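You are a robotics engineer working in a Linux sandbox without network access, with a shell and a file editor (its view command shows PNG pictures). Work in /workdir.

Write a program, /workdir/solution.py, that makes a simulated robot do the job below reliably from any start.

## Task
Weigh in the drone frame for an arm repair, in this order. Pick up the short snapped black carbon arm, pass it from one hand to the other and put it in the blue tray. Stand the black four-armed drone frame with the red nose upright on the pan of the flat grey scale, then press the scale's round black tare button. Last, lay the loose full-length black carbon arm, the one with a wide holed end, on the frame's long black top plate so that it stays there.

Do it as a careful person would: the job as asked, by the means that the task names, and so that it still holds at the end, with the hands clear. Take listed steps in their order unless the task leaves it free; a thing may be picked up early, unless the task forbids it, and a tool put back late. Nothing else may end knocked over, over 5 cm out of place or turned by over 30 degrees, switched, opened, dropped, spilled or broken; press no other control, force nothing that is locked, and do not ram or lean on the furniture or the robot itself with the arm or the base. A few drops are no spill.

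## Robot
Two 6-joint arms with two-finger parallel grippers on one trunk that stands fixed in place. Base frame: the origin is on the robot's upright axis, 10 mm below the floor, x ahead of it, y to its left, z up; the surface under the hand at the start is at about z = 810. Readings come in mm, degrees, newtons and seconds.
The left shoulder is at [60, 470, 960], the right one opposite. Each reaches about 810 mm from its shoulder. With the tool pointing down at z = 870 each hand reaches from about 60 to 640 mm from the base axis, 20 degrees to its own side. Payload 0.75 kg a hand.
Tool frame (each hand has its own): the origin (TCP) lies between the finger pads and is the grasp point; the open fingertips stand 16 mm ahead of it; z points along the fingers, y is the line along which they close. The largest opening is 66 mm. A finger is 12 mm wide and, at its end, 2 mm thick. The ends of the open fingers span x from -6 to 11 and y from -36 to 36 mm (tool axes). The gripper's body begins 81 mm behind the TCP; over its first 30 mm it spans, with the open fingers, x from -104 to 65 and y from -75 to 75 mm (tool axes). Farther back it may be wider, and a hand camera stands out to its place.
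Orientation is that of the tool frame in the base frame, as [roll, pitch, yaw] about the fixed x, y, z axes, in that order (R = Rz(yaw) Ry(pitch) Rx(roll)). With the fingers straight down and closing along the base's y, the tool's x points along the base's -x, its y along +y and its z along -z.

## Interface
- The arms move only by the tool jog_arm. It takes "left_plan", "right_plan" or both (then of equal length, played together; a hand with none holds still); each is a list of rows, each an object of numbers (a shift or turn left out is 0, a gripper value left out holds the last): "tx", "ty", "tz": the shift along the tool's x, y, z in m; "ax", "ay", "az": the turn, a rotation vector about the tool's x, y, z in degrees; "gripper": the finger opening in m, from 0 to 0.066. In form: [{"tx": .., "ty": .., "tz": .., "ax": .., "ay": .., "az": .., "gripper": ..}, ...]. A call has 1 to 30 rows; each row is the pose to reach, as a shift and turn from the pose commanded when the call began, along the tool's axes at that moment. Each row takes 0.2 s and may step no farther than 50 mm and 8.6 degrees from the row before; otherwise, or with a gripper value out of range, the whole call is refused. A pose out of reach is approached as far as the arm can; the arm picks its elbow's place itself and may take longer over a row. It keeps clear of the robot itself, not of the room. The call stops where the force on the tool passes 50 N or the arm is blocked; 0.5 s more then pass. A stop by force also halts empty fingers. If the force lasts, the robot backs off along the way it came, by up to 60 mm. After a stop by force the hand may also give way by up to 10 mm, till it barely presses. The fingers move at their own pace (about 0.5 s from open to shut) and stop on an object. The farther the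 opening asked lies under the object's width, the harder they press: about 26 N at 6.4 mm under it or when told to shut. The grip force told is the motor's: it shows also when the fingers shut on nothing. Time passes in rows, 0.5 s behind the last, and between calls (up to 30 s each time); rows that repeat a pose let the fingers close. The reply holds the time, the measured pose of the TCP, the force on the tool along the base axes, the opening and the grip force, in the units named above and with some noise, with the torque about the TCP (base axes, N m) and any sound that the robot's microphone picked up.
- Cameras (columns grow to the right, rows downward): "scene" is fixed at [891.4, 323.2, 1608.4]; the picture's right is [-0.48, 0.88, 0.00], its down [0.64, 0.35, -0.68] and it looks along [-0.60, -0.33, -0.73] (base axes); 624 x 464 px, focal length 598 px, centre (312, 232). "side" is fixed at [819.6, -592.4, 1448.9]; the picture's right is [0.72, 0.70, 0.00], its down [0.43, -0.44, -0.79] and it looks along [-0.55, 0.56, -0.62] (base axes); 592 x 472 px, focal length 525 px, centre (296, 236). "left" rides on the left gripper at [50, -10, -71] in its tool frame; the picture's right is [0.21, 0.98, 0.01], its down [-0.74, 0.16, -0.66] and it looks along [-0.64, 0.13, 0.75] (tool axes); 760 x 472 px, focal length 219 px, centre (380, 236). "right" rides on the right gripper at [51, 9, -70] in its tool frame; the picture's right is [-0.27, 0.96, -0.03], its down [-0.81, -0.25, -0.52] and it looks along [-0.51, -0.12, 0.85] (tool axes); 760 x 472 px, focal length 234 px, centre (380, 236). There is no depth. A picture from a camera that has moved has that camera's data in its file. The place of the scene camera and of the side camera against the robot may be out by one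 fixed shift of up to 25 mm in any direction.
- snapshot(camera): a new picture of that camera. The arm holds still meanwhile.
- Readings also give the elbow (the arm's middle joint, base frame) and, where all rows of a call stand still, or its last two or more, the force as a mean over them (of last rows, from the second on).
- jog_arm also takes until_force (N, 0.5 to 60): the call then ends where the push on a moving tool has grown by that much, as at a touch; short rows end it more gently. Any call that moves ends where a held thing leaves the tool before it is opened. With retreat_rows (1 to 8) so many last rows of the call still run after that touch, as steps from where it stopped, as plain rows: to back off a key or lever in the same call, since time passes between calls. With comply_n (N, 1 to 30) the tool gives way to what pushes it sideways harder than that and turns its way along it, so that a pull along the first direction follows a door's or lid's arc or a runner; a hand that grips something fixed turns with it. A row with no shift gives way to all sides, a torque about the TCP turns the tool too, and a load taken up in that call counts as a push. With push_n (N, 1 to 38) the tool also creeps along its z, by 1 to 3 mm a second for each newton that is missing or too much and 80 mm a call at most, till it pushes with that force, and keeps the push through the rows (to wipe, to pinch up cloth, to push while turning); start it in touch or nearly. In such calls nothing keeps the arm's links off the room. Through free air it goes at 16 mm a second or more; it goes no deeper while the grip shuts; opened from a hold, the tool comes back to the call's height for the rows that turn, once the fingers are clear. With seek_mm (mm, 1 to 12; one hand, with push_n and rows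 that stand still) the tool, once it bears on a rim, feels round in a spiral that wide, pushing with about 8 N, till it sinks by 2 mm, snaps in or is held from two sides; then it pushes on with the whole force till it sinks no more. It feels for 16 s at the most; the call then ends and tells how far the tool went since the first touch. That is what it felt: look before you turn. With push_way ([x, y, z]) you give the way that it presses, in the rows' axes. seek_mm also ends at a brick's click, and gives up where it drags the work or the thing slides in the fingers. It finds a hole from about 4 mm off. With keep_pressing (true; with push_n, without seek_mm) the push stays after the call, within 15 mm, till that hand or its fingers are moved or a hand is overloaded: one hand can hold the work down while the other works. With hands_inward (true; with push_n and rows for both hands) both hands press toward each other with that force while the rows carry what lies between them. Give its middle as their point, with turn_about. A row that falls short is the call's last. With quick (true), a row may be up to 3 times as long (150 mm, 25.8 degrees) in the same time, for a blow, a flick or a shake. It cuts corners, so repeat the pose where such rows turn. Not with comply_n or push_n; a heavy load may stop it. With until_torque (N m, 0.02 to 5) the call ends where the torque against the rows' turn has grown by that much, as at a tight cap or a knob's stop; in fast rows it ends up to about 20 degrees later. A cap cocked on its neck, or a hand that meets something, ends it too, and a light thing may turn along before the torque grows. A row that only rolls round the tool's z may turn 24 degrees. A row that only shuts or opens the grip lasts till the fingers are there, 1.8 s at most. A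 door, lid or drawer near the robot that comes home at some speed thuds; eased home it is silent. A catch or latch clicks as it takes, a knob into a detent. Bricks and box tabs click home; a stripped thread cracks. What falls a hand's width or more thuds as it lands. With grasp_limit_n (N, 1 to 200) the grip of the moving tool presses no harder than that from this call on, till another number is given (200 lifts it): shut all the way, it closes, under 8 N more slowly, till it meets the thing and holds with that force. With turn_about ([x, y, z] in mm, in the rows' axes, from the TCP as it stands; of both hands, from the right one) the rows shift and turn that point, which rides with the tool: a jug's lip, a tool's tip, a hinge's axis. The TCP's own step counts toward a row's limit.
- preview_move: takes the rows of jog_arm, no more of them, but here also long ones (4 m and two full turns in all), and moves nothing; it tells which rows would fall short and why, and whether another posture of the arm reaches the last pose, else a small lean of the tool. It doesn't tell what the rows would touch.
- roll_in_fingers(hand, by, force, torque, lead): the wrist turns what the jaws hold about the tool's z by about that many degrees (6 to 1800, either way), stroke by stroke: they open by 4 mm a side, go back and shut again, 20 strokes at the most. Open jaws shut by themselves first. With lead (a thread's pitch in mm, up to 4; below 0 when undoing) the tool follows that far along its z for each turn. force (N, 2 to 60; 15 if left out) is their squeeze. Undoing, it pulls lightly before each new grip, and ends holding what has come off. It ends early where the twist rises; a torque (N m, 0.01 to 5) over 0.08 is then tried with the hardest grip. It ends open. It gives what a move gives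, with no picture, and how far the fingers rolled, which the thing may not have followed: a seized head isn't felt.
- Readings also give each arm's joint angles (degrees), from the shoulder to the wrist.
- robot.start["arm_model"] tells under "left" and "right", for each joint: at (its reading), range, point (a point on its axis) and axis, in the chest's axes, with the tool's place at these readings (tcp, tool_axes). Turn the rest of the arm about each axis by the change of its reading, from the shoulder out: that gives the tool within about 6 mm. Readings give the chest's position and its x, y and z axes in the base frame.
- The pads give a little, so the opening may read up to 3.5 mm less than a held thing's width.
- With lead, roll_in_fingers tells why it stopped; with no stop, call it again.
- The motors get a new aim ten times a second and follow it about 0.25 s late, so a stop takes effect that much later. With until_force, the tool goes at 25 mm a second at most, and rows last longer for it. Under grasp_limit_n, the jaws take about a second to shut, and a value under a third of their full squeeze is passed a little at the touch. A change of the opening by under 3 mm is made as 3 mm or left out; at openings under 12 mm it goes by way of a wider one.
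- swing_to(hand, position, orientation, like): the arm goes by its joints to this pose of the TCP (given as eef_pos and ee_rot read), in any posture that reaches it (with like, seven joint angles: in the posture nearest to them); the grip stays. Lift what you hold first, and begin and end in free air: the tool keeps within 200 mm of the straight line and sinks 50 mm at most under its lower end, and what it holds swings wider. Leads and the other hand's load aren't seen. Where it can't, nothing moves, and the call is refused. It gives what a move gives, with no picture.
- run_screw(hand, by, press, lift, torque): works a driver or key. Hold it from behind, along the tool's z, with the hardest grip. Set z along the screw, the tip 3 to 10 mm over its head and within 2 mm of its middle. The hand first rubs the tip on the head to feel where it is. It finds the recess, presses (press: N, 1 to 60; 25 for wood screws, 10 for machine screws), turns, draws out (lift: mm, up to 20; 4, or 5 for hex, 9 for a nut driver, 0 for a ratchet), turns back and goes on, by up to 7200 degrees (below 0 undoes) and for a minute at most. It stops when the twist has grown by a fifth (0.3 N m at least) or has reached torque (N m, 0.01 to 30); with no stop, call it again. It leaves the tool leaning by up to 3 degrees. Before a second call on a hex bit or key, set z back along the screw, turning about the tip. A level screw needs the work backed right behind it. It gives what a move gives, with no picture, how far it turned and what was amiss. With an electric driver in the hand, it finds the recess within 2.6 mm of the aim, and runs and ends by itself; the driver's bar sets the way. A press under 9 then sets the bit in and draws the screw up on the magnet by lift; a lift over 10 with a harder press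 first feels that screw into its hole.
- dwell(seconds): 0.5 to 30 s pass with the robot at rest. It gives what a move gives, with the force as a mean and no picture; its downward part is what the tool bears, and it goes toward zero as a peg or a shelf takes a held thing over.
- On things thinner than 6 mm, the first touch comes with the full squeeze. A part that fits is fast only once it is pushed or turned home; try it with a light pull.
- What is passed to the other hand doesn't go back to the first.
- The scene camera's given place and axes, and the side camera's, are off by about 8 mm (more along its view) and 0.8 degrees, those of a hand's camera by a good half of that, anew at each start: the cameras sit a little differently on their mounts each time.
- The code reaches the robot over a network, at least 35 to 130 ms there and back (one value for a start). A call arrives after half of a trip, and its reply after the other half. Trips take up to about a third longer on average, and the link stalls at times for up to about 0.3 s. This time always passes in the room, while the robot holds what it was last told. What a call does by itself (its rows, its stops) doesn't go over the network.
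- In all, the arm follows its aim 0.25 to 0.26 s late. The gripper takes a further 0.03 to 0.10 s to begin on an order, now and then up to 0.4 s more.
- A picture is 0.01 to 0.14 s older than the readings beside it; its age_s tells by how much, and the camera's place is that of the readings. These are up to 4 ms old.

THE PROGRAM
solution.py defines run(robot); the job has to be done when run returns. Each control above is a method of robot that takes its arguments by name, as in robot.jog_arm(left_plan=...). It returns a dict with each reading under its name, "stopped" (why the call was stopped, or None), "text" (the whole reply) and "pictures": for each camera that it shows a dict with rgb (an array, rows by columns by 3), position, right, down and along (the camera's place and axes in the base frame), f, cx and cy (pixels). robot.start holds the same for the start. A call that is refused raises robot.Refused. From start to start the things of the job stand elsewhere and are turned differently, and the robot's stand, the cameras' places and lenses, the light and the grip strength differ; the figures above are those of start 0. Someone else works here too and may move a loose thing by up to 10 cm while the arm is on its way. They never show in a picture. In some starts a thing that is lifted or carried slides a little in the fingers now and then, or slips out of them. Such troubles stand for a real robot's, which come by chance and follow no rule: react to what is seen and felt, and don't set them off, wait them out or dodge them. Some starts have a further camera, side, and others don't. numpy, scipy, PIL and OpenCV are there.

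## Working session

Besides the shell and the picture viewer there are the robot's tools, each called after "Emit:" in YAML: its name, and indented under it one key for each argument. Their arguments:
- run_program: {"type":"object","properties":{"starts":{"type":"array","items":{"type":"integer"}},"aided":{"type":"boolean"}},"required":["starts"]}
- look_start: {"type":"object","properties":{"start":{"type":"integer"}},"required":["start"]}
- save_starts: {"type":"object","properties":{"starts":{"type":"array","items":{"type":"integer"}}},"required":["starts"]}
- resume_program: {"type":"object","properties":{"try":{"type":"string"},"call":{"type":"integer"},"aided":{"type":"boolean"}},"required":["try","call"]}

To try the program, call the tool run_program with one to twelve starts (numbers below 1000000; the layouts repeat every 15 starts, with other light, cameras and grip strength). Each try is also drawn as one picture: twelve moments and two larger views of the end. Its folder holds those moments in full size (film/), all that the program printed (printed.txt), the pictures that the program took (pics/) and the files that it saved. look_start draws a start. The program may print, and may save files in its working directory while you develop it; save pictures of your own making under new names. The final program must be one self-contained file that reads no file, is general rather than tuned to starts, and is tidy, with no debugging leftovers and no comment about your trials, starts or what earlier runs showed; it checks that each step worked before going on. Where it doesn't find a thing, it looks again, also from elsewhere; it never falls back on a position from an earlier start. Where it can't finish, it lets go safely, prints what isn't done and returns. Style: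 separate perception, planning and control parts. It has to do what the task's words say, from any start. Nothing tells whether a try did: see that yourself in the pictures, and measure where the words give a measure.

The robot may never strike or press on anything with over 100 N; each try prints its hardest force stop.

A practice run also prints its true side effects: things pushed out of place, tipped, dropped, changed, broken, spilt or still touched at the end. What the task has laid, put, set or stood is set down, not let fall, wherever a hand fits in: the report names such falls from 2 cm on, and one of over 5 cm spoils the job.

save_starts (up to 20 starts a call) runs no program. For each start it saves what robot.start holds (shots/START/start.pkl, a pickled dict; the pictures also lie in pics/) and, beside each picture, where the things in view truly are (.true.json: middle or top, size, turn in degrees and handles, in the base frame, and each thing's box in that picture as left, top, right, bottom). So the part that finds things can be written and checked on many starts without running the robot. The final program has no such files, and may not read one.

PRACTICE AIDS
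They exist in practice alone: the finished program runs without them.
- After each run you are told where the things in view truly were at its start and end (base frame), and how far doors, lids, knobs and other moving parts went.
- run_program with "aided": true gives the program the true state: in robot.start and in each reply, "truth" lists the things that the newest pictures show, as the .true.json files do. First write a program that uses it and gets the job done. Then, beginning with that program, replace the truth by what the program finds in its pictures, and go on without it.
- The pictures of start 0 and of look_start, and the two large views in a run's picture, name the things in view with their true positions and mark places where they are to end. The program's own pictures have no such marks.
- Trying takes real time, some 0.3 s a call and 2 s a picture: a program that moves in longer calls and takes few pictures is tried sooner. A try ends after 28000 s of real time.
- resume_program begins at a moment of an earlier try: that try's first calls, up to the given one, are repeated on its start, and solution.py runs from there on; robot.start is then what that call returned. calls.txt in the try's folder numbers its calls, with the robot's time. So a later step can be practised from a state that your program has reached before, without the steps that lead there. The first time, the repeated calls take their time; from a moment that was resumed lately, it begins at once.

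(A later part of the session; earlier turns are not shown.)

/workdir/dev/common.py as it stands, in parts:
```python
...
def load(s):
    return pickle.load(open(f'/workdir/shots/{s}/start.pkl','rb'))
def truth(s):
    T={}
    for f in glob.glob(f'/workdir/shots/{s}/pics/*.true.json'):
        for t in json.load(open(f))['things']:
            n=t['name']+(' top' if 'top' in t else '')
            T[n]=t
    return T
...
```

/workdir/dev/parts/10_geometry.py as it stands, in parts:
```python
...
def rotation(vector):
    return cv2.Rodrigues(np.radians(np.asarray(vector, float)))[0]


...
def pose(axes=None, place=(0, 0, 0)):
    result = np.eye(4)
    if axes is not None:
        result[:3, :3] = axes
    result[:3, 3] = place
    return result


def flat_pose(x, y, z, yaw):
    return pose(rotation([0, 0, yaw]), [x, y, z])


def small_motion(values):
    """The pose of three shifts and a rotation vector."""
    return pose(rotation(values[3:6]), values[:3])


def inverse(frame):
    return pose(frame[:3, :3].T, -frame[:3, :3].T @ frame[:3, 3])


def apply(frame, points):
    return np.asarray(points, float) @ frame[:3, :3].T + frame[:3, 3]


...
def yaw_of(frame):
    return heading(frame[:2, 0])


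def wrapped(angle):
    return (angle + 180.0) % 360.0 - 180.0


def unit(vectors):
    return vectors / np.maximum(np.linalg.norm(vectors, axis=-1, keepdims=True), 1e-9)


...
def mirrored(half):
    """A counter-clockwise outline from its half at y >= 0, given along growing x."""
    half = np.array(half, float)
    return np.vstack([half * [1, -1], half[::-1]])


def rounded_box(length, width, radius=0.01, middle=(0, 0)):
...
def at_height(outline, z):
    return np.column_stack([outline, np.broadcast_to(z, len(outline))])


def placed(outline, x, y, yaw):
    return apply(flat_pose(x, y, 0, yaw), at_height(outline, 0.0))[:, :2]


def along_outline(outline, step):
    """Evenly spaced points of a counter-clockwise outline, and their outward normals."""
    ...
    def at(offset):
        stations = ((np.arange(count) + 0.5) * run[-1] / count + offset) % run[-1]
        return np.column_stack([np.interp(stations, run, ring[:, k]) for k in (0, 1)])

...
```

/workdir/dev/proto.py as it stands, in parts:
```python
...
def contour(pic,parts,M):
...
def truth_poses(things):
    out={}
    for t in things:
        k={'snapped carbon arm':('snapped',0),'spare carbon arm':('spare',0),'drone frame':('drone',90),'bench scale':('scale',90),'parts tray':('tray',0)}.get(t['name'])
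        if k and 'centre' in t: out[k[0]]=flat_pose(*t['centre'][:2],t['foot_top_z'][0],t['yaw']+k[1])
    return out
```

View /workdir/view/a.png

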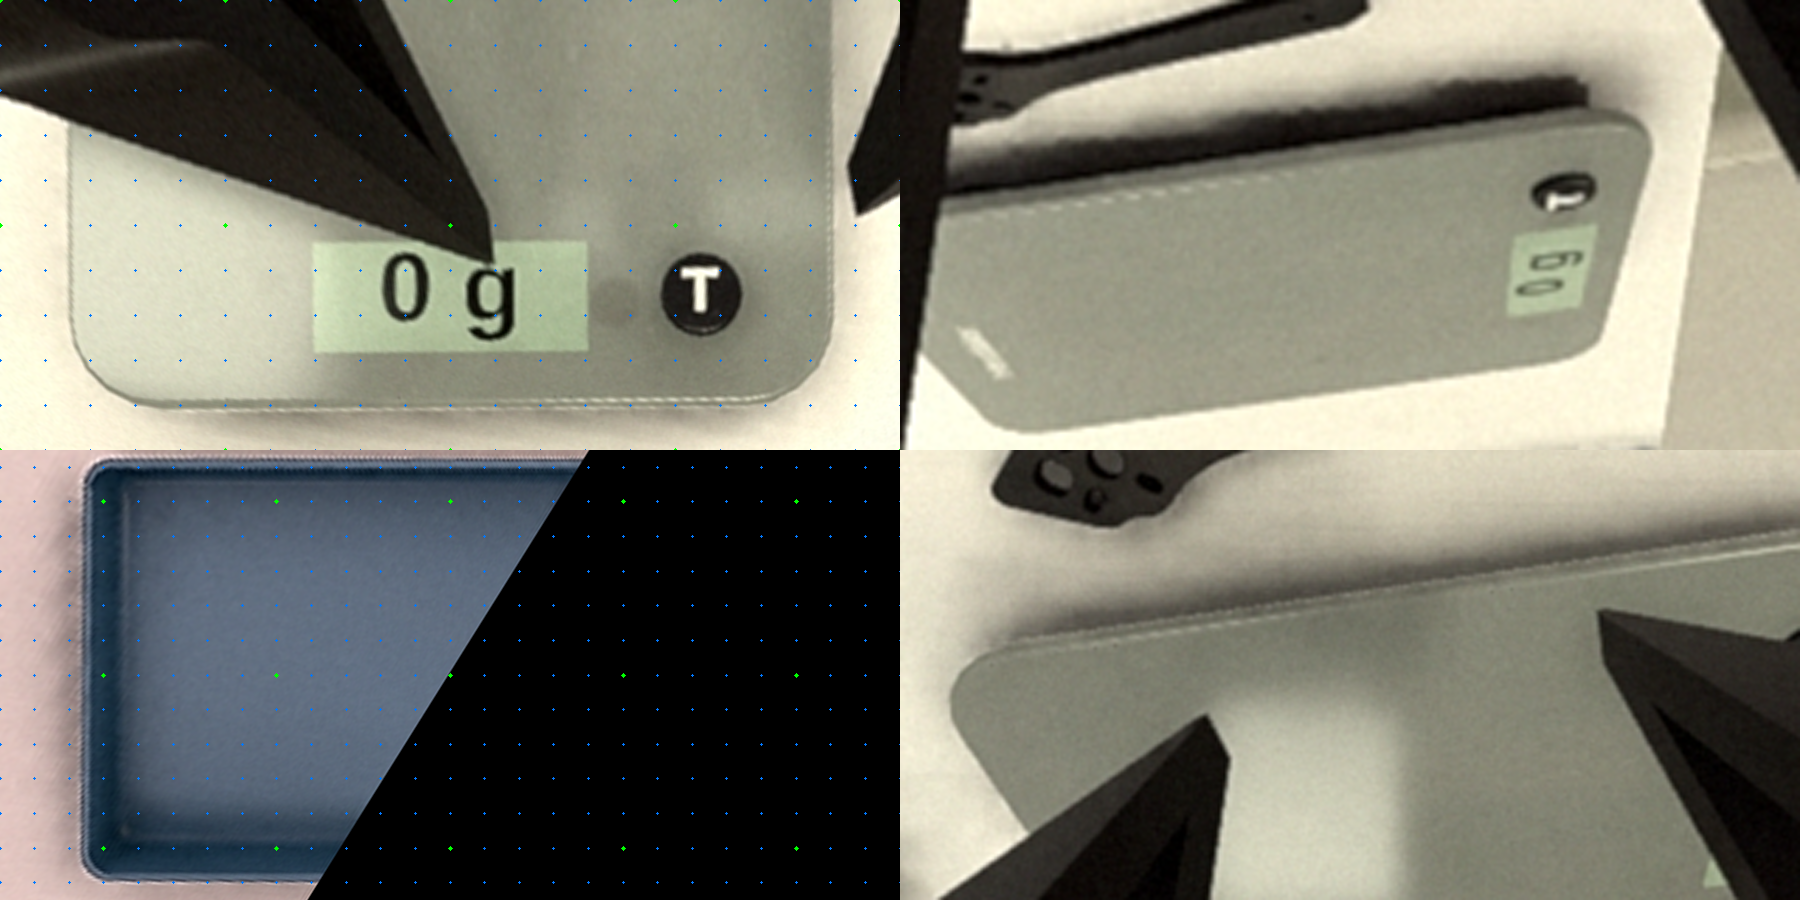

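```bash
cd /workdir/dev; cat > parts/00_head.py <<'E'
"""Weigh in a drone frame for an arm repair.

The snapped arm is passed from hand to hand into the blue tray, the frame is stood on the scale,
the scale is tared, and the spare arm is laid on the frame's top plate.

Perception fits the outlines of the things to the pictures and feeds every fit and every touch
into one least-squares estimate, which yields the places and sizes of the things, the height of
the bench, and the errors of the cameras and of the arms' readings. Planning chooses hands and
poses from that estimate. Control moves the soft arms. The job checks each step and repeats it
where a thing was moved, has slid or has slipped out.
"""

import itertools
from dataclasses import dataclass, field

import cv2
import numpy as np
from scipy import linalg, ndimage
from scipy.spatial.transform import Rotation

HANDS = ("right", "left")
OTHER_HAND = {"right": "left", "left": "right"}


E
cat > parts/20_models.py <<'E'
# ======================================================================
# Models of the things and of the robot
# ======================================================================

@dataclass
class Slab:
    """An upright prism. Its contrast is 1 if darker than its ground, -1 if lighter, 0 if it only hides."""
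    outline: np.ndarray
    low: float
    high: float
    contrast: int = 1
    step: float = 3.0
    foot_inset: float = 0.0
    shadowed: bool = False

    def __post_init__(self):
        points, self.normals = along_outline(self.outline, self.step)
        self.top = at_height(points, self.high)
        self.foot = at_height(points - self.foot_inset * self.normals, self.low)
        self.corners = np.vstack([at_height(self.outline, self.low), at_height(self.outline, self.high)])


@dataclass
class Shape:
    """The nominal form of a thing, with its origin on the surface under its middle."""
    slabs: list
    search_height: float
    least_support: float

    def __post_init__(self):
        self.corners = np.vstack([slab.corners for slab in self.slabs])
        self.height = self.corners[:, 2].max()
        self.radius = np.linalg.norm(self.corners[:, :2], axis=1).max()


SNAPPED, SPARE, FRAME, SCALE, TRAY = "snapped arm", "spare arm", "drone frame", "scale", "tray"

CARBON_THICKNESS = 5.0
SNAPPED_OUTLINE = mirrored([(-38.5, 3.3), (-31, 7.5), (-3.5, 6.5), (27.5, 5.6), (33.5, 3.2), (36.5, 0.5)])
ARM_OUTLINE = mirrored([(-62.5, 3.3), (-55, 7.5), (-27.5, 6.5), (-0.5, 5.6), (16.5, 6.3), (24.5, 8.5),
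                        (30.5, 12), (33.5, 12.7), (37.5, 12), (41.5, 12.7), (45.5, 11.7), (61, 2.5), (62.5, 0.5)])
FRAME_ARMS = [(-35.5, 56.8, 128), (-35.5, -56.8, -128), (53.1, 56.8, 52), (53.1, -56.8, -52)]
FRAME_HUB = np.array([8.8, 0.0, 0.0])
TOP_PLATE_MIDDLE = np.array([-12.0, 0.0, 32.3])
TOP_PLATE_HALF_SIZE = np.array([53.5, 21.5])
FRAME_NOSE = Slab(rounded_box(42, 42, middle=(60, 0)), 0, 46, contrast=0)
FRAME_SOCKET = Slab(rounded_box(20, 14, middle=(-70, -4)), 20, 37, contrast=0)
PAN_MIDDLE = np.array([18.0, 0.0, 18.0])
PAN_HALF_SIZE = np.array([70.0, 73.0])
BUTTON_TOP = np.array([-86.0, -55.0, 21.0])
BUTTON = Slab(rounded_box(18, 18, 8.99, BUTTON_TOP[:2]), 18, 20.5, step=4)
DISPLAY_MIDDLE = np.array([-86.0, 0.0, 18.3])
TRAY_FLOOR = np.array([0.0, 0.0, 2.0])
TRAY_HALF_FLOOR = np.array([100.0, 55.0])

SHAPES = {
    FRAME: Shape([Slab(placed(ARM_OUTLINE, *arm), 4, 9, step=4) for arm in FRAME_ARMS]
                 + [Slab(rounded_box(126, 44, middle=(-5, 0)), 0, 33, contrast=0),
                    Slab(rounded_box(70, 60, middle=FRAME_HUB[:2]), 0, 18, contrast=0),
                    FRAME_NOSE, FRAME_SOCKET], search_height=6.5, least_support=0.65),
    TRAY: Shape([Slab(rounded_box(210, 120, 8), 0, 22, step=7, foot_inset=3)],
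                search_height=14.0, least_support=0.65),
    SCALE: Shape([Slab(rounded_box(220, 170, 20), 14.5, 17.5, step=7, shadowed=True), BUTTON,
                  Slab(rounded_box(24, 60, middle=DISPLAY_MIDDLE[:2]), 18.2, 18.3, contrast=-1, step=7)],
                 search_height=17.0, least_support=0.55),
    SPARE: Shape([Slab(ARM_OUTLINE, 0, CARBON_THICKNESS)], search_height=2.5, least_support=0.7),
    SNAPPED: Shape([Slab(SNAPPED_OUTLINE, 0, CARBON_THICKNESS, step=2)], search_height=2.5, least_support=0.7),
}
# What a thing can rest on: the middle of that surface and half its size.
SURFACES = {SCALE: (np.array([0.0, 0.0, PAN_MIDDLE[2]]), np.array([110.0, 85.0])),
            TRAY: (TRAY_FLOOR, TRAY_HALF_FLOOR),
            FRAME: (TOP_PLATE_MIDDLE, TOP_PLATE_HALF_SIZE)}

WIDEST_GAP = 66.0
FINGER_END = np.array([(0, 0, 16), (8.5, 0, 16), (0, 1.8, 16), (8.5, 1.8, 16),
                       (-19.2, 1.4, -24), (19.4, 1.4, -24), (-19.2, 18.3, -24), (16.9, 18.3, -24)])
FINGER_HULL = np.array([(-3, -1.5, 17.5), (10, -1.5, 17.5), (-3, 3.5, 17.5), (10, 3.5, 17.5),
                        (-32, -1.5, -50), (31, -1.5, -50), (-32, 32, -50), (31, 32, -50),
                        (-32, -1.5, -90), (-32, 45, -90), (18, -1.5, -90), (18, 45, -90)])
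FINGER_TIP = np.array([(-6, 0, 16), (8.5, 0, 16)], float)


def box_corners(xs, ys, zs):
    return np.array(list(itertools.product(xs, ys, zs)), float)


HAND_BODY = [box_corners((-40, 45), (-76, 76), (-125, -81)),
             box_corners((-106, -30), (-28, 28), (-150, -81)),
             box_corners((30, 75), (-30, 30), (-111, -58))]


def both_fingers(points, gap):
    return [(points + [0, gap / 2, 0]) * [1, side, 1] for side in (1, -1)]


class Kinematics:
    """An arm with waist, shoulder, elbow and a three-axis wrist, from the robot's arm model."""

    def __init__(self, model, chest):
        self.used = [k for k, axis in enumerate(model["axis"]) if np.any(axis)]
        self.limits = np.array(model["range"])[self.used]
        self.points = apply(chest, np.array(model["point"])[self.used])
        self.axes = unit(np.array(model["axis"])[self.used]) @ chest[:3, :3].T
        self.tool = chest @ pose(Rotation.from_matrix(np.transpose(model["tool_axes"])).as_matrix(), model["tcp"])
        self.tool, self.points, self.axes = self.chain(-np.array(model["at"])[self.used])
        self.shoulder, elbow, wrist = self.points[[1, 2, 4]]
        self.upper_arm, self.forearm = elbow - self.shoulder, wrist - elbow
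        self.length = np.linalg.norm(self.upper_arm) + np.linalg.norm(self.forearm)
        self.wrist_in_tool = apply(inverse(self.tool), wrist)

    def chain(self, joints):
        """The tool's pose, and a point and the direction of every joint's axis."""
        link, points, axes = np.eye(4), [], []
        for point, axis, angle in zip(self.points, self.axes, joints):
            points.append(link[:3, :3] @ point + link[:3, 3])
            axes.append(link[:3, :3] @ axis)
            turn = rotation(axis * angle)
            link = link @ pose(turn, point - turn @ point)
        return link @ self.tool, np.array(points), np.array(axes)

    def forward(self, joints):
        return self.chain(joints)[0]

    def levers(self, joints):
        """The lever, in metres, with which a weight at the tool turns each joint forward."""
        tool, points, axes = self.chain(joints)
        return -np.cross(axes, tool[:3, 3] - points)[:, 2] / 1000

    def spare_reach(self, tool):
        return self.length - np.linalg.norm(apply(tool, self.wrist_in_tool) - self.shoulder)

    def backward(self, tool):
        """Joint angles for a pose with the elbow up; the arm is stretched where it is too far."""
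        def angle_about(axis, start, end):
            return np.degrees(np.arctan2(axis @ np.cross(start, end), start @ end - (axis @ start) * (axis @ end)))

        axes = self.axes
        span = apply(tool, self.wrist_in_tool) - self.shoulder
        upper, fore = np.linalg.norm(self.upper_arm), np.linalg.norm(self.forearm)
        bend = np.degrees(np.arccos(np.clip((span @ span - upper ** 2 - fore ** 2) / (2 * upper * fore), -1, 1)))
        waist = angle_about(axes[0], np.cross(axes[1], [0, 0, 1]), span)
        elbow = bend - angle_about(axes[2], self.upper_arm, self.forearm)
        swivel, fold = rotation(axes[0] * waist), rotation(axes[2] * elbow)
        shoulder = angle_about(axes[1], self.upper_arm + fold @ self.forearm, swivel.T @ span)
        rest = (swivel @ rotation(axes[1] * shoulder) @ fold).T @ tool[:3, :3] @ self.tool[:3, :3].T
        pointing = rest @ axes[5]
        roll = angle_about(axes[3], np.cross(axes[4], axes[5]), pointing)
        rest = rotation(-axes[3] * roll) @ rest
        pitch = angle_about(axes[4], axes[5], rest @ axes[5])
        twist = angle_about(axes[5], axes[4], rotation(-axes[4] * pitch) @ rest @ axes[4])
        return np.array([waist, shoulder, elbow, roll, pitch, twist])


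E
cat > parts/30_vision.py <<'E'
# ======================================================================
# Perception, part 1: outlines in one picture
# ======================================================================

def sample(image, pixels, order=1):
    return ndimage.map_coordinates(image, [pixels[..., 1], pixels[..., 0]], order=order, mode="nearest")


class Picture:
    """A picture, the pose told for its camera, the pose believed, and a mask of what is hidden."""

    def __init__(self, name, data):
        self.name = name
        self.colour = cv2.GaussianBlur(np.asarray(data["rgb"], np.float32), (0, 0), 0.7)
        self.grey = self.colour.mean(axis=2)
        self.focal = data["f"]
        self.centre = np.array([data["cx"], data["cy"]]) - 0.5
        axes = Rotation.from_matrix(np.column_stack([data["right"], data["down"], data["along"]]))
        self.told = pose(axes.as_matrix(), data["position"])
        self.camera = self.told
        self.hidden = self.blank()

    def blank(self):
        return np.zeros(self.grey.shape, np.uint8)

    def local(self, points):
        return (points - self.camera[:3, 3]) @ self.camera[:3, :3]

    def project(self, points):
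        local = self.local(points)
        return np.clip(local[..., :2] / np.maximum(local[..., 2:], 0.5) * self.focal + self.centre, -3e4, 3e4)

    def shows(self, points):
        pixels = self.project(points)
        inside = ((pixels > 3) & (pixels < np.array(self.grey.shape[::-1]) - 4)).all(axis=-1)
        return inside & (self.local(points)[..., 2] > 15) & (sample(self.hidden, pixels, 0) == 0)

    def colours(self, points):
        """The colours of those of the points that are in view."""
        pixels = self.project(points[self.shows(points)])
        return np.column_stack([sample(self.colour[..., k], pixels) for k in range(3)]) + 1.0

    def draw_hull(self, mask, points, near=4.0):
        depth = self.local(points)[:, 2] - near
        if (depth <= 0).all():
            return
        cuts = [a + (b - a) * da / (da - db) for a, da in zip(points[depth > 0], depth[depth > 0])
                for b, db in zip(points[depth <= 0], depth[depth <= 0])]
        pixels = self.project(np.vstack([points[depth > 0], *cuts]))
        cv2.fillConvexPoly(mask, cv2.convexHull(pixels.round().astype(np.int32)), 1)

    def draw_slabs(self, mask, slabs, frame):
        for slab in slabs:
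            corners = apply(frame, slab.corners)
            if slab.contrast == 0 or self.local(corners)[:, 2].min() < 5:
                self.draw_hull(mask, corners)
                continue
            foot, top = np.split(self.project(corners).round().astype(np.int32), 2)
            for face in [foot, top, *np.stack([foot, top, np.roll(top, 1, 0), np.roll(foot, 1, 0)], axis=1)]:
                cv2.fillPoly(mask, [face], 1)
        return mask

    def rectified(self, frame, half_size, cell):
        """The colours on the x-y plane of a frame (rows along y), and where they are in view."""
        xs, ys = [np.arange(-round(half / cell), round(half / cell) + 1) * cell for half in half_size]
        grid = np.meshgrid(xs, ys)
        points = apply(frame, np.dstack([*grid, np.zeros_like(grid[0])]))
        pixels = self.project(points).astype(np.float32)
        colours = cv2.remap(self.colour, pixels[..., 0], pixels[..., 1], cv2.INTER_LINEAR,
                            borderMode=cv2.BORDER_REPLICATE)
        return colours, self.shows(points), points


def slab_contour(picture, shape, frame):
    """Silhouette points in the thing's axes, their dark-to-light normals, and the share in view."""
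    own = picture.draw_slabs(picture.blank(), [slab for slab in shape.slabs if slab.contrast == 0], frame)
    eye = np.linalg.solve(frame, picture.camera[:, 3])[:3]
    points, normals = [], []
    for slab in shape.slabs:
        if slab.contrast == 0:
            continue
        top, foot = picture.project(apply(frame, slab.top)), picture.project(apply(frame, slab.foot))
        onward = at_height(slab.normals[:, ::-1] * [-0.1, 0.1], 0.0)
        outward = unit(picture.project(apply(frame, slab.top + onward)) - top)[:, ::-1] * [-1, 1]
        facing = ((foot - top) * outward).sum(axis=1, keepdims=True) > 0
        usable = sample(own, np.where(facing, foot, top), 0) == 0
        if slab.shadowed:
            usable &= (unit(eye - slab.top)[:, :2] * slab.normals).sum(axis=1) < 0.1
        points.append(np.where(facing, slab.foot, slab.top)[usable])
        normals.append(slab.contrast * outward[usable])
    points, normals = np.vstack(points), np.vstack(normals)
    shown = picture.shows(apply(frame, points))
    return points[shown], normals[shown], shown.sum() / max(len(shown), 1)


def finger_contour(picture, gap, frame):
    """The same for the ends of the fingers, in the tool's axes."""
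    points, normals = [], []
    for corners in both_fingers(FINGER_END, gap):
        pixels = picture.project(apply(frame, corners))
        hull = cv2.convexHull(pixels.astype(np.float32), returnPoints=False).ravel()
        for a, b in zip(hull, np.roll(hull, -1)):
            if max(corners[a, 2], corners[b, 2]) > 0 and np.linalg.norm(corners[a] - corners[b]) > 4:
                normal = unit(pixels[b] - pixels[a])[::-1] * [1, -1]
                points.append(corners[a] + np.linspace(0.12, 0.88, 11)[:, None] * (corners[b] - corners[a]))
                normals += [normal * np.sign(normal @ (pixels[a] - pixels.mean(axis=0)))] * 11
    return np.vstack(points), np.array(normals), 1.0


def find_edges(picture, pixels, normals, reach):
    """How far along each normal the steepest rise of brightness lies, and where there is one."""
    stations = np.arange(-reach - 0.75, reach + 0.76, 0.25)
    profiles = sample(picture.grey, pixels[:, None] + normals[:, None] * stations[:, None])
    rises = profiles[:, 6:] - profiles[:, :-6]
    offsets = stations[3:-3]
    peaks = (rises[:, 1:-1] >= rises[:, :-2]) & (rises[:, 1:-1] > rises[:, 2:])
    merit = peaks * rises[:, 1:-1] / (profiles[:, 4:-4] + 30) * (1 - 0.5 * (offsets[1:-1] / reach) ** 2)
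    best = merit.argmax(axis=1) + 1
    before, peak, after = (rises[np.arange(len(best)), best + k] for k in (-1, 0, 1))
    fraction = np.clip(0.5 * (after - before) / np.maximum(2 * peak - before - after, 1e-6), -1, 1)
    return offsets[best] + 0.25 * fraction, (merit.max(axis=1) > 0) & (peak > 6)


@dataclass
class Fit:
    """A fitted outline. The weight matrix whitens errors of shift, turn and width in the thing's axes."""
    frame: np.ndarray
    width: float
    weight: np.ndarray
    support: float
    shown: float


def sized(frame, size=0.0, width=0.0):
    """A frame that also enlarges a shape, and widens it further, by so many percent."""
    return frame @ np.diag([*((1 + size / 100) * np.array([1, 1 + width / 100, 1])), 1])


def fit_outline(picture, contour, start, spread, size=0.0, reach=3.0):
    """Pull a contour onto the picture's edges from a pose about `reach` millimetres off."""
    prior = np.diag(np.r_[spread, 2.0, 0.4] ** -2.0)
    state = np.zeros(8)
    per_mm = picture.focal / max(picture.local(start[:3, 3])[2], 60)
    for window in np.geomspace(np.clip(reach * per_mm, 3, 14), 2.5, 7):
        frame = sized(start @ small_motion(state), size, state[6])
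        points, normals, shown = contour(frame)
        if len(points) < 15:
            return None
        offsets, found = find_edges(picture, picture.project(apply(frame, points)), normals, window)
        local = picture.local(apply(frame, points))
        pull = np.column_stack([normals, -(normals * local[:, :2]).sum(axis=1) / local[:, 2]])
        pull = (pull * picture.focal / local[:, 2:]) @ picture.camera[:3, :3].T @ frame[:3, :3]
        jacobian = np.column_stack([pull, np.radians(np.cross(points, pull)), pull[:, 1] * points[:, 1] / 100,
                                    np.ones(len(pull))])
        misses = offsets - state[7]
        noise = np.hypot(0.35, 0.2 * np.linalg.norm(pull, axis=1))
        weights = found / (noise ** 2 + (misses * 2.5 / window) ** 2) * min(1.0, 40 / len(points))
        information = jacobian.T @ (jacobian * weights[:, None])
        state += np.linalg.solve(information + prior, jacobian.T @ (weights * misses) - prior @ state)
    information = information[:7, :7] - np.outer(information[7, :7], information[7, :7]) / (information + prior)[7, 7]
    values, vectors = np.linalg.eigh(information)
    support = float(np.mean(found & (np.abs(misses) < 2.5 * noise)))
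    return Fit(start @ small_motion(state), state[6], (vectors * np.sqrt(np.abs(values))).T, support, shown)


def best_contrast(picture, contour, frames):
    """Of many similar poses, the one whose contour best parts dark from light."""
    points, normals, _ = contour(frames[len(frames) // 2])
    pixels = picture.project(np.einsum("fij,pj->fpi", frames[:, :3, :3], points) + frames[:, None, :3, 3])
    level = np.log(cv2.GaussianBlur(picture.grey, (0, 0), 1.2) + 15)
    steps = sample(level, pixels + 2.5 * normals, 0) - sample(level, pixels - 2.5 * normals, 0)
    return frames[np.tanh(steps / 0.6).sum(axis=1).argmax()]


def propose_places(picture, shape, middle, half_size, yaws, count, cell=2.0):
    """The likeliest poses of a thing that lies flat, at the height of `middle`, in a region around it."""
    margin = int(shape.radius / cell) + 2
    plane = pose(place=np.add(middle, [0, 0, shape.search_height]))
    colours, shown, points = picture.rectified(plane, np.add(half_size, margin * cell), cell)
    level = cv2.GaussianBlur(np.log(colours.mean(axis=2) + 15), (0, 0), 1.0)
    slopes = np.dstack(np.gradient(level)[::-1])
    slopes *= (ndimage.binary_erosion(shown) / np.sqrt((slopes ** 2).sum(axis=2) + 0.04 ** 2))[..., None]
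    slopes = cv2.GaussianBlur(slopes, (0, 0), 0.8)
    edged = [slab for slab in shape.slabs if slab.contrast]
    outline = np.vstack([slab.top[:, :2] for slab in edged])
    normals = np.vstack([slab.normals * slab.contrast for slab in edged])
    scores = []
    for yaw in yaws:
        turn = rotation([0, 0, yaw])[:2, :2]
        columns, rows = (np.round(outline @ turn.T / cell).astype(int) + margin).T
        template = np.zeros((2 * margin + 1, 2 * margin + 1, 2), np.float32)
        np.add.at(template, (rows, columns), normals @ turn.T / len(normals))
        scores.append(cv2.matchTemplate(slopes, template, cv2.TM_CCORR))
    best, best_yaw = np.max(scores, axis=0), np.argmax(scores, axis=0)
    places = []
    while len(places) < count and best.max() > 0.12:
        row, column = np.unravel_index(best.argmax(), best.shape)
        places.append(flat_pose(*points[row + margin, column + margin, :2], middle[2], yaws[best_yaw[row, column]]))
        cv2.circle(best, (int(column), int(row)), 15, 0, -1)
    return places


def red_share(picture, frame):
    """How much of the frame's nose and battery socket look red if it stands at this pose."""
    share = 0.0
    for slab in (FRAME_NOSE, FRAME_SOCKET):
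        red, green, blue = picture.colour[picture.draw_slabs(picture.blank(), [slab], frame) > picture.hidden].T
        share += np.sum((red > 1.7 * np.maximum(green, blue)) & (red > 45)) / max(len(red), 20)
    return share


def turned_end_for_end(name, frame):
    hub = FRAME_HUB if name == FRAME else np.zeros(3)
    return frame @ flat_pose(*(2 * hub), 180)


def has_right_colours(picture, name, frame):
    """Whether the inside of a fitted outline has the thing's colour, compared with its surroundings."""
    slabs = SHAPES[name].slabs[:4 if name == FRAME else 1]
    rim = np.vstack([slab.top for slab in slabs])
    outward = at_height(np.vstack([slab.normals for slab in slabs]), 0.0)
    depth = 15 if name in (SCALE, TRAY) else 4
    inside = picture.colours(apply(frame, rim - depth * outward))
    around = picture.colours(apply(frame, rim + (depth + 8) * outward))
    if min(len(inside), len(around)) < 8:
        return False
    ratio = np.median(inside, axis=0) / np.percentile(around, 70, axis=0)
    if name == TRAY:
        return ratio[2] > 1.3 * ratio[0]
    if name == SCALE:
        return 0.3 < ratio.mean() < 1.0 and ratio.max() < 1.3 * ratio.min()
    return ratio.mean() < 0.6 and ratio.max() - ratio.min() < 0.3


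E
cat > parts/40_estimator.py <<'E'
# ======================================================================
# Perception, part 2: one least-squares estimate from all that was seen and felt
# ======================================================================

class Evidence:
    """A whitened error as a function of some unknowns, linearised anew when these have moved."""

    def __init__(self, keys, error):
        self.keys, self.error = keys, error
        self.origin = self.value = self.jacobian = None

    def linearised(self, estimator):
        columns = np.concatenate([estimator.columns[key] for key in self.keys])
        now = estimator.state[columns]
        if self.origin is None or np.abs(now - self.origin).max() > 0.7:
            self.origin, self.value = now, self.error()
            self.jacobian = np.zeros((len(self.value), len(columns)))
            for k, column in enumerate(columns):
                estimator.state[column] += 1e-3
                self.jacobian[:, k] = (self.error() - self.value) / 1e-3
                estimator.state[column] = now[k]
        return columns, self.value + self.jacobian @ (now - self.origin), self.jacobian


class Estimator:
    """Named unknowns, each zero with a given spread at first, fitted to all evidence."""

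    def __init__(self):
        self.columns, self.evidence = {}, []
        self.state, self.spread = np.zeros(0), np.zeros(0)

    def __getitem__(self, key):
        return self.state[self.columns[key]]

    def unknown(self, spread, key=None):
        key = len(self.columns) if key is None else key
        self.columns[key] = len(self.state) + np.arange(len(spread))
        self.state, self.spread = np.r_[self.state, np.zeros(len(spread))], np.r_[self.spread, spread]
        return key

    def _normal_equations(self):
        matrix, gradient = np.diag(self.spread ** -2), self.state / self.spread ** 2
        for evidence in self.evidence:
            columns, value, jacobian = evidence.linearised(self)
            trust = 1.0 if evidence is self.evidence[-1] else 1 / (1 + value @ value / 30)
            matrix[np.ix_(columns, columns)] += trust * jacobian.T @ jacobian
            gradient[columns] += trust * jacobian.T @ value
        return linalg.cho_factor(matrix), gradient

    def surprise(self, evidence):
        """The squared distance, in standard deviations, of new evidence from what is expected."""
        columns, value, jacobian = evidence.linearised(self)
        spread_out = np.zeros((len(self.state), len(value)))
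        spread_out[columns] = jacobian.T
        expected = spread_out.T @ linalg.cho_solve(self._normal_equations()[0], spread_out)
        return float(value @ np.linalg.solve(expected + np.eye(len(value)), value))

    def offer(self, evidence, limit=40.0):
        """Take the evidence in unless it contradicts what is known."""
        if self.surprise(evidence) > limit:
            return False
        self.evidence.append(evidence)
        for _ in range(8):
            step = linalg.cho_solve(*self._normal_equations())
            self.state -= step
            if np.abs(step).max() < 0.2:
                break
        return True


E
cat > t3.py <<'E'
import sys,time,os
src=''.join(open(f'/workdir/dev/parts/{f}').read() for f in ['00_head.py','10_geometry.py','20_models.py','30_vision.py'])
exec(src)
from common import load,truth,grid,save
from proto import truth_poses
np.set_printoptions(precision=1,suppress=True,linewidth=200)
S=sorted(int(x) for x in os.listdir('../shots'))
NM=dict(snapped=SNAPPED,spare=SPARE,drone=FRAME,scale=SCALE,tray=TRAY)
st=load(0)
for h in HANDS:
    K=Kinematics(st['arm_model'][h],pose(np.transpose(st['chest axes']),st['chest position']))
    q=np.array([20,30,80,-50,60,140.]); print(np.abs(K.backward(K.forward(q))-q).max(),K.length)
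for s in S[int(sys.argv[1]):int(sys.argv[2])]:
    st=load(s); W={NM[k]:v for k,v in truth_poses(truth(s).values()).items()}
    for cam in ['scene','side']:
        t=time.time(); pic=Picture(cam,st['pictures'][cam]); line=f'{s} {cam:5s}'
        for name,shape in SHAPES.items():
            res=[]
            for P in propose_places(pic,shape,[480,0,800],[330,650],np.arange(0,180 if name in (FRAME,TRAY,SNAPPED) else 360,4 if shape.radius>100 else 6),8 if shape.radius<100 else 3):
                for Q in ([P,turned_end_for_end(name,P)] if name in(SNAPPED,SCALE) else [P]):
                    f=fit_outline(pic,lambda F:slab_contour(pic,shape,F),Q,[15,15,15,1.5,1.5,8],reach=5)
                    if f and f.shown>.4 and has_right_colours(pic,name,f.frame): res.append(f)
            res.sort(key=lambda f:-f.support*f.shown**.5)
            if not res: line+=f' | {name[:5]} NONE'; continue
            f=res[0]; ex=''
            if name==FRAME:
                a,b=red_share(pic,f.frame),red_share(pic,turned_end_for_end(name,f.frame)); ex=f' r{max(a,b):.1f}/{min(a,b):.1f}'
                if b>a: f.frame=turned_end_for_end(name,f.frame)
            d=np.linalg.norm(f.frame[:2,3]-W[name][:2,3]) if name in W else -1; dy=wrapped(yaw_of(f.frame)-yaw_of(W[name])) if name in W else 0
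            if name==TRAY: dy=(dy+90)%180-90
            line+=f' | {name[:5]} {d:3.0f} {dy:4.0f} s{f.support:.2f}/{res[1].support if len(res)>1 else 0:.2f}'+ex+(' !!' if d>45 or abs(dy)>8 else '')
            pic.draw_slabs(pic.hidden,shape.slabs,f.frame)
        print(line,round(time.time()-t),flush=True)
E
export OMP_NUM_THREADS=1; (python3 t3.py 0 8 > o1.txt &  python3 t3.py 8 16 > o2.txt; wait); cat o1.txt o2.txt
```

```text
0.011847369820287668 605.8273063605423
0.042957554632124584 605.842507866785
0 scene | drone  30    1 s0.99/0.25 r0.8/0.3 | tray  43    1 s0.95/0.00 | scale  45    1 s0.98/0.61 | spare  47   -1 s1.00/0.63 !! | snapp  65    0 s1.00/0.95 !! 5
0 side  | drone  14    0 s1.00/0.00 r0.8/0.4 | tray  42   -2 s0.41/0.00 | scale   7    0 s0.99/0.65 | spare   6    1 s1.00/0.78 | snapp  18    0 s0.96/0.72 5
1 scene | drone  30    1 s1.00/0.35 r0.5/0.2 | tray  25    0 s1.00/0.45 | scale  32 -171 s0.31/0.27 !! | spare  32    1 s1.00/0.69 | snapp  27    1 s1.00/0.85 5
1 side  | drone  21   -0 s1.00/0.29 r0.8/0.4 | tray 407    7 s0.65/0.46 !! | scale  32   -1 s0.80/0.59 | spare  21   -0 s1.00/0.73 | snapp  15    0 s0.99/0.85 5
2 scene | drone  29   -0 s1.00/0.36 r1.0/0.4 | tray  22   -0 s0.98/0.72 | scale  24    0 s0.96/0.72 | spare  24    1 s1.00/0.87 | snapp  22   -0 s0.99/0.94 5
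2 side  | drone   8   -0 s1.00/0.29 r0.8/0.3 | tray  17    0 s0.98/0.00 | scale  17    0 s0.99/0.60 | spare  13    1 s1.00/0.67 | snapp  27    0 s1.00/0.93 5
3 scene | drone  25    0 s1.00/0.30 r0.8/0.3 | tray  18   -0 s0.61/0.00 | scale  20    0 s1.00/0.52 | spare  18   -1 s1.00/0.71 | snapp  22   -0 s1.00/0.99 5
3 side  | drone  14    0 s1.00/0.29 r0.6/0.3 | tray  42   -1 s0.93/0.00 | scale  14  180 s0.61/0.36 !! | spare  20    0 s1.00/0.71 | snapp  24   -0 s1.00/0.85 5
4 scene | drone   4   -1 s1.00/0.34 r0.9/0.4 | tray NONE | scale  13   -1 s0.99/0.65 | spare  10   -1 s1.00/0.78 | snapp  15   -0 s1.00/0.90 5
4 side  | drone  17    1 s0.70/0.27 r0.9/0.6 | tray  11    0 s0.83/0.50 | scale   8    1 s1.00/0.66 | spare  22    0 s1.00/0.84 | snapp  28    2 s1.00/0.99 5
5 scene | drone  10   -1 s0.67/0.37 r1.1/0.6 | tray  76  -89 s0.42/0.00 !! | scale  35   90 s0.33/0.22 !! | spare  15   -0 s1.00/0.76 | snapp  14    1 s0.99/0.94 5
5 side  | drone   6   -1 s1.00/0.29 r0.9/0.3 | tray   3   -1 s0.98/0.37 | scale  19   -1 s0.49/0.55 | spare   7   -0 s1.00/0.62 | snapp  13   -1 s1.00/0.93 5
6 scene | drone   9   -0 s1.00/0.30 r0.8/0.3 | tray  11    0 s0.78/0.00 | scale   9   -0 s0.96/0.66 | spare  12   -1 s1.00/0.84 | snapp  18    0 s1.00/0.93 5
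6 side  | drone  17   -0 s1.00/0.29 r1.1/0.5 | tray 479   73 s0.63/0.32 !! | scale   3   -0 s1.00/0.64 | spare   1    1 s1.00/0.74 | snapp   3    1 s1.00/0.91 6
7 scene | drone  16    1 s1.00/0.28 r0.9/0.4 | tray  20    1 s0.67/0.64 | scale 386  -85 s0.33/0.32 !! | spare  16    0 s1.00/0.73 | snapp  17    0 s0.99/0.88 5
7 side  | drone  13    0 s1.00/0.27 r0.8/0.4 | tray NONE | scale  19  179 s0.25/0.15 !! | spare  31    2 s1.00/0.71 | snapp  41    0 s1.00/0.95 5
0.011847369820287668 605.8273063605423
0.042957554632124584 605.842507866785
8 scene | drone  22    0 s1.00/0.35 r0.6/0.4 | tray  21    0 s0.99/0.46 | scale  17   -0 s1.00/0.59 | spare  19    0 s1.00/0.62 | snapp  17    0 s1.00/0.90 5
8 side  | drone  20    0 s1.00/0.32 r1.0/0.4 | tray   6   -0 s0.38/0.00 | scale  14   -0 s1.00/0.63 | spare  17   -0 s1.00/0.78 | snapp   8    0 s0.99/0.96 5
9 scene | drone  19   -1 s1.00/0.28 r0.9/0.3 | tray  20   -0 s1.00/0.00 | scale   5   -1 s0.46/0.37 | spare  15   -0 s1.00/0.76 | snapp  14    1 s1.00/1.00 5
9 side  | drone  16   -1 s1.00/0.43 r1.1/0.5 | tray  30   -0 s0.27/0.00 | scale 204  -85 s0.53/0.41 !! | spare 699  119 s0.82/0.81 !! | snapp   9   -1 s1.00/0.98 5
10 scene | drone   5    0 s1.00/0.31 r0.8/0.2 | tray  37    1 s0.65/0.00 | scale  19    1 s0.99/0.63 | spare  37   -0 s1.00/0.74 | snapp  42    1 s1.00/0.98 5
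10 side  | drone  13   -1 s1.00/0.46 r1.0/0.4 | tray NONE | scale   9   -0 s1.00/0.68 | spare  10    1 s1.00/0.82 | snapp  21    0 s0.99/0.95 5
11 scene | drone  21    0 s1.00/0.32 r1.1/0.5 | tray  24    1 s0.78/0.00 | scale  22    1 s0.97/0.61 | spare  18    1 s1.00/0.80 | snapp  31    0 s0.98/0.91 5
11 side  | drone  21   -0 s1.00/0.30 r0.9/0.4 | tray  25    1 s0.97/0.00 | scale  17    1 s0.98/0.63 | spare  17    2 s1.00/0.70 | snapp  18    1 s1.00/0.94 5
12 scene | drone   6    0 s1.00/0.36 r1.0/0.4 | tray  42    1 s0.95/0.00 | scale   8   -1 s0.98/0.62 | spare   9    0 s1.00/0.73 | snapp  15    0 s0.99/0.84 5
12 side  | drone  16   -1 s0.69/0.23 r0.9/0.5 | tray  16   -1 s0.93/0.45 | scale  13   -1 s0.99/0.66 | spare  15    1 s1.00/0.66 | snapp  25    0 s1.00/0.89 5
13 scene | drone  27    1 s1.00/0.00 r0.9/0.4 | tray 268   -3 s0.39/0.00 !! | scale  34 -180 s0.22/0.14 !! | spare  20    1 s1.00/0.77 | snapp  15    1 s1.00/0.91 5
13 side  | drone  20   -0 s1.00/0.00 r0.7/0.3 | tray  22   -0 s0.99/0.46 | scale  36  -91 s0.72/0.50 !! | spare  16   -1 s1.00/0.63 | snapp   6   -1 s0.99/0.88 5
14 scene | drone  19   -0 s0.70/0.23 r0.9/0.6 | tray NONE | scale  20    0 s1.00/0.65 | spare  25   -1 s1.00/0.70 | snapp  39  180 s1.00/1.00 !! 5
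14 side  | drone  21    0 s1.00/0.50 r1.2/0.5 | tray NONE | scale  24    0 s0.99/0.63 | spare  22    1 s1.00/0.77 | snapp  27    1 s0.99/0.88 6
15 scene | drone  16    1 s1.00/0.00 r0.8/0.5 | tray  44    1 s0.93/0.39 | scale  56   91 s0.48/0.40 !! | spare 200   39 s0.47/0.46 !! | snapp  32    1 s1.00/0.98 5
15 side  | drone  15    1 s1.00/0.46 r0.9/0.3 | tray  63    1 s0.89/0.41 !! | scale  19    1 s0.99/0.64 | spare  18    1 s1.00/0.68 | snapp  29    1 s1.00/0.95 5
```

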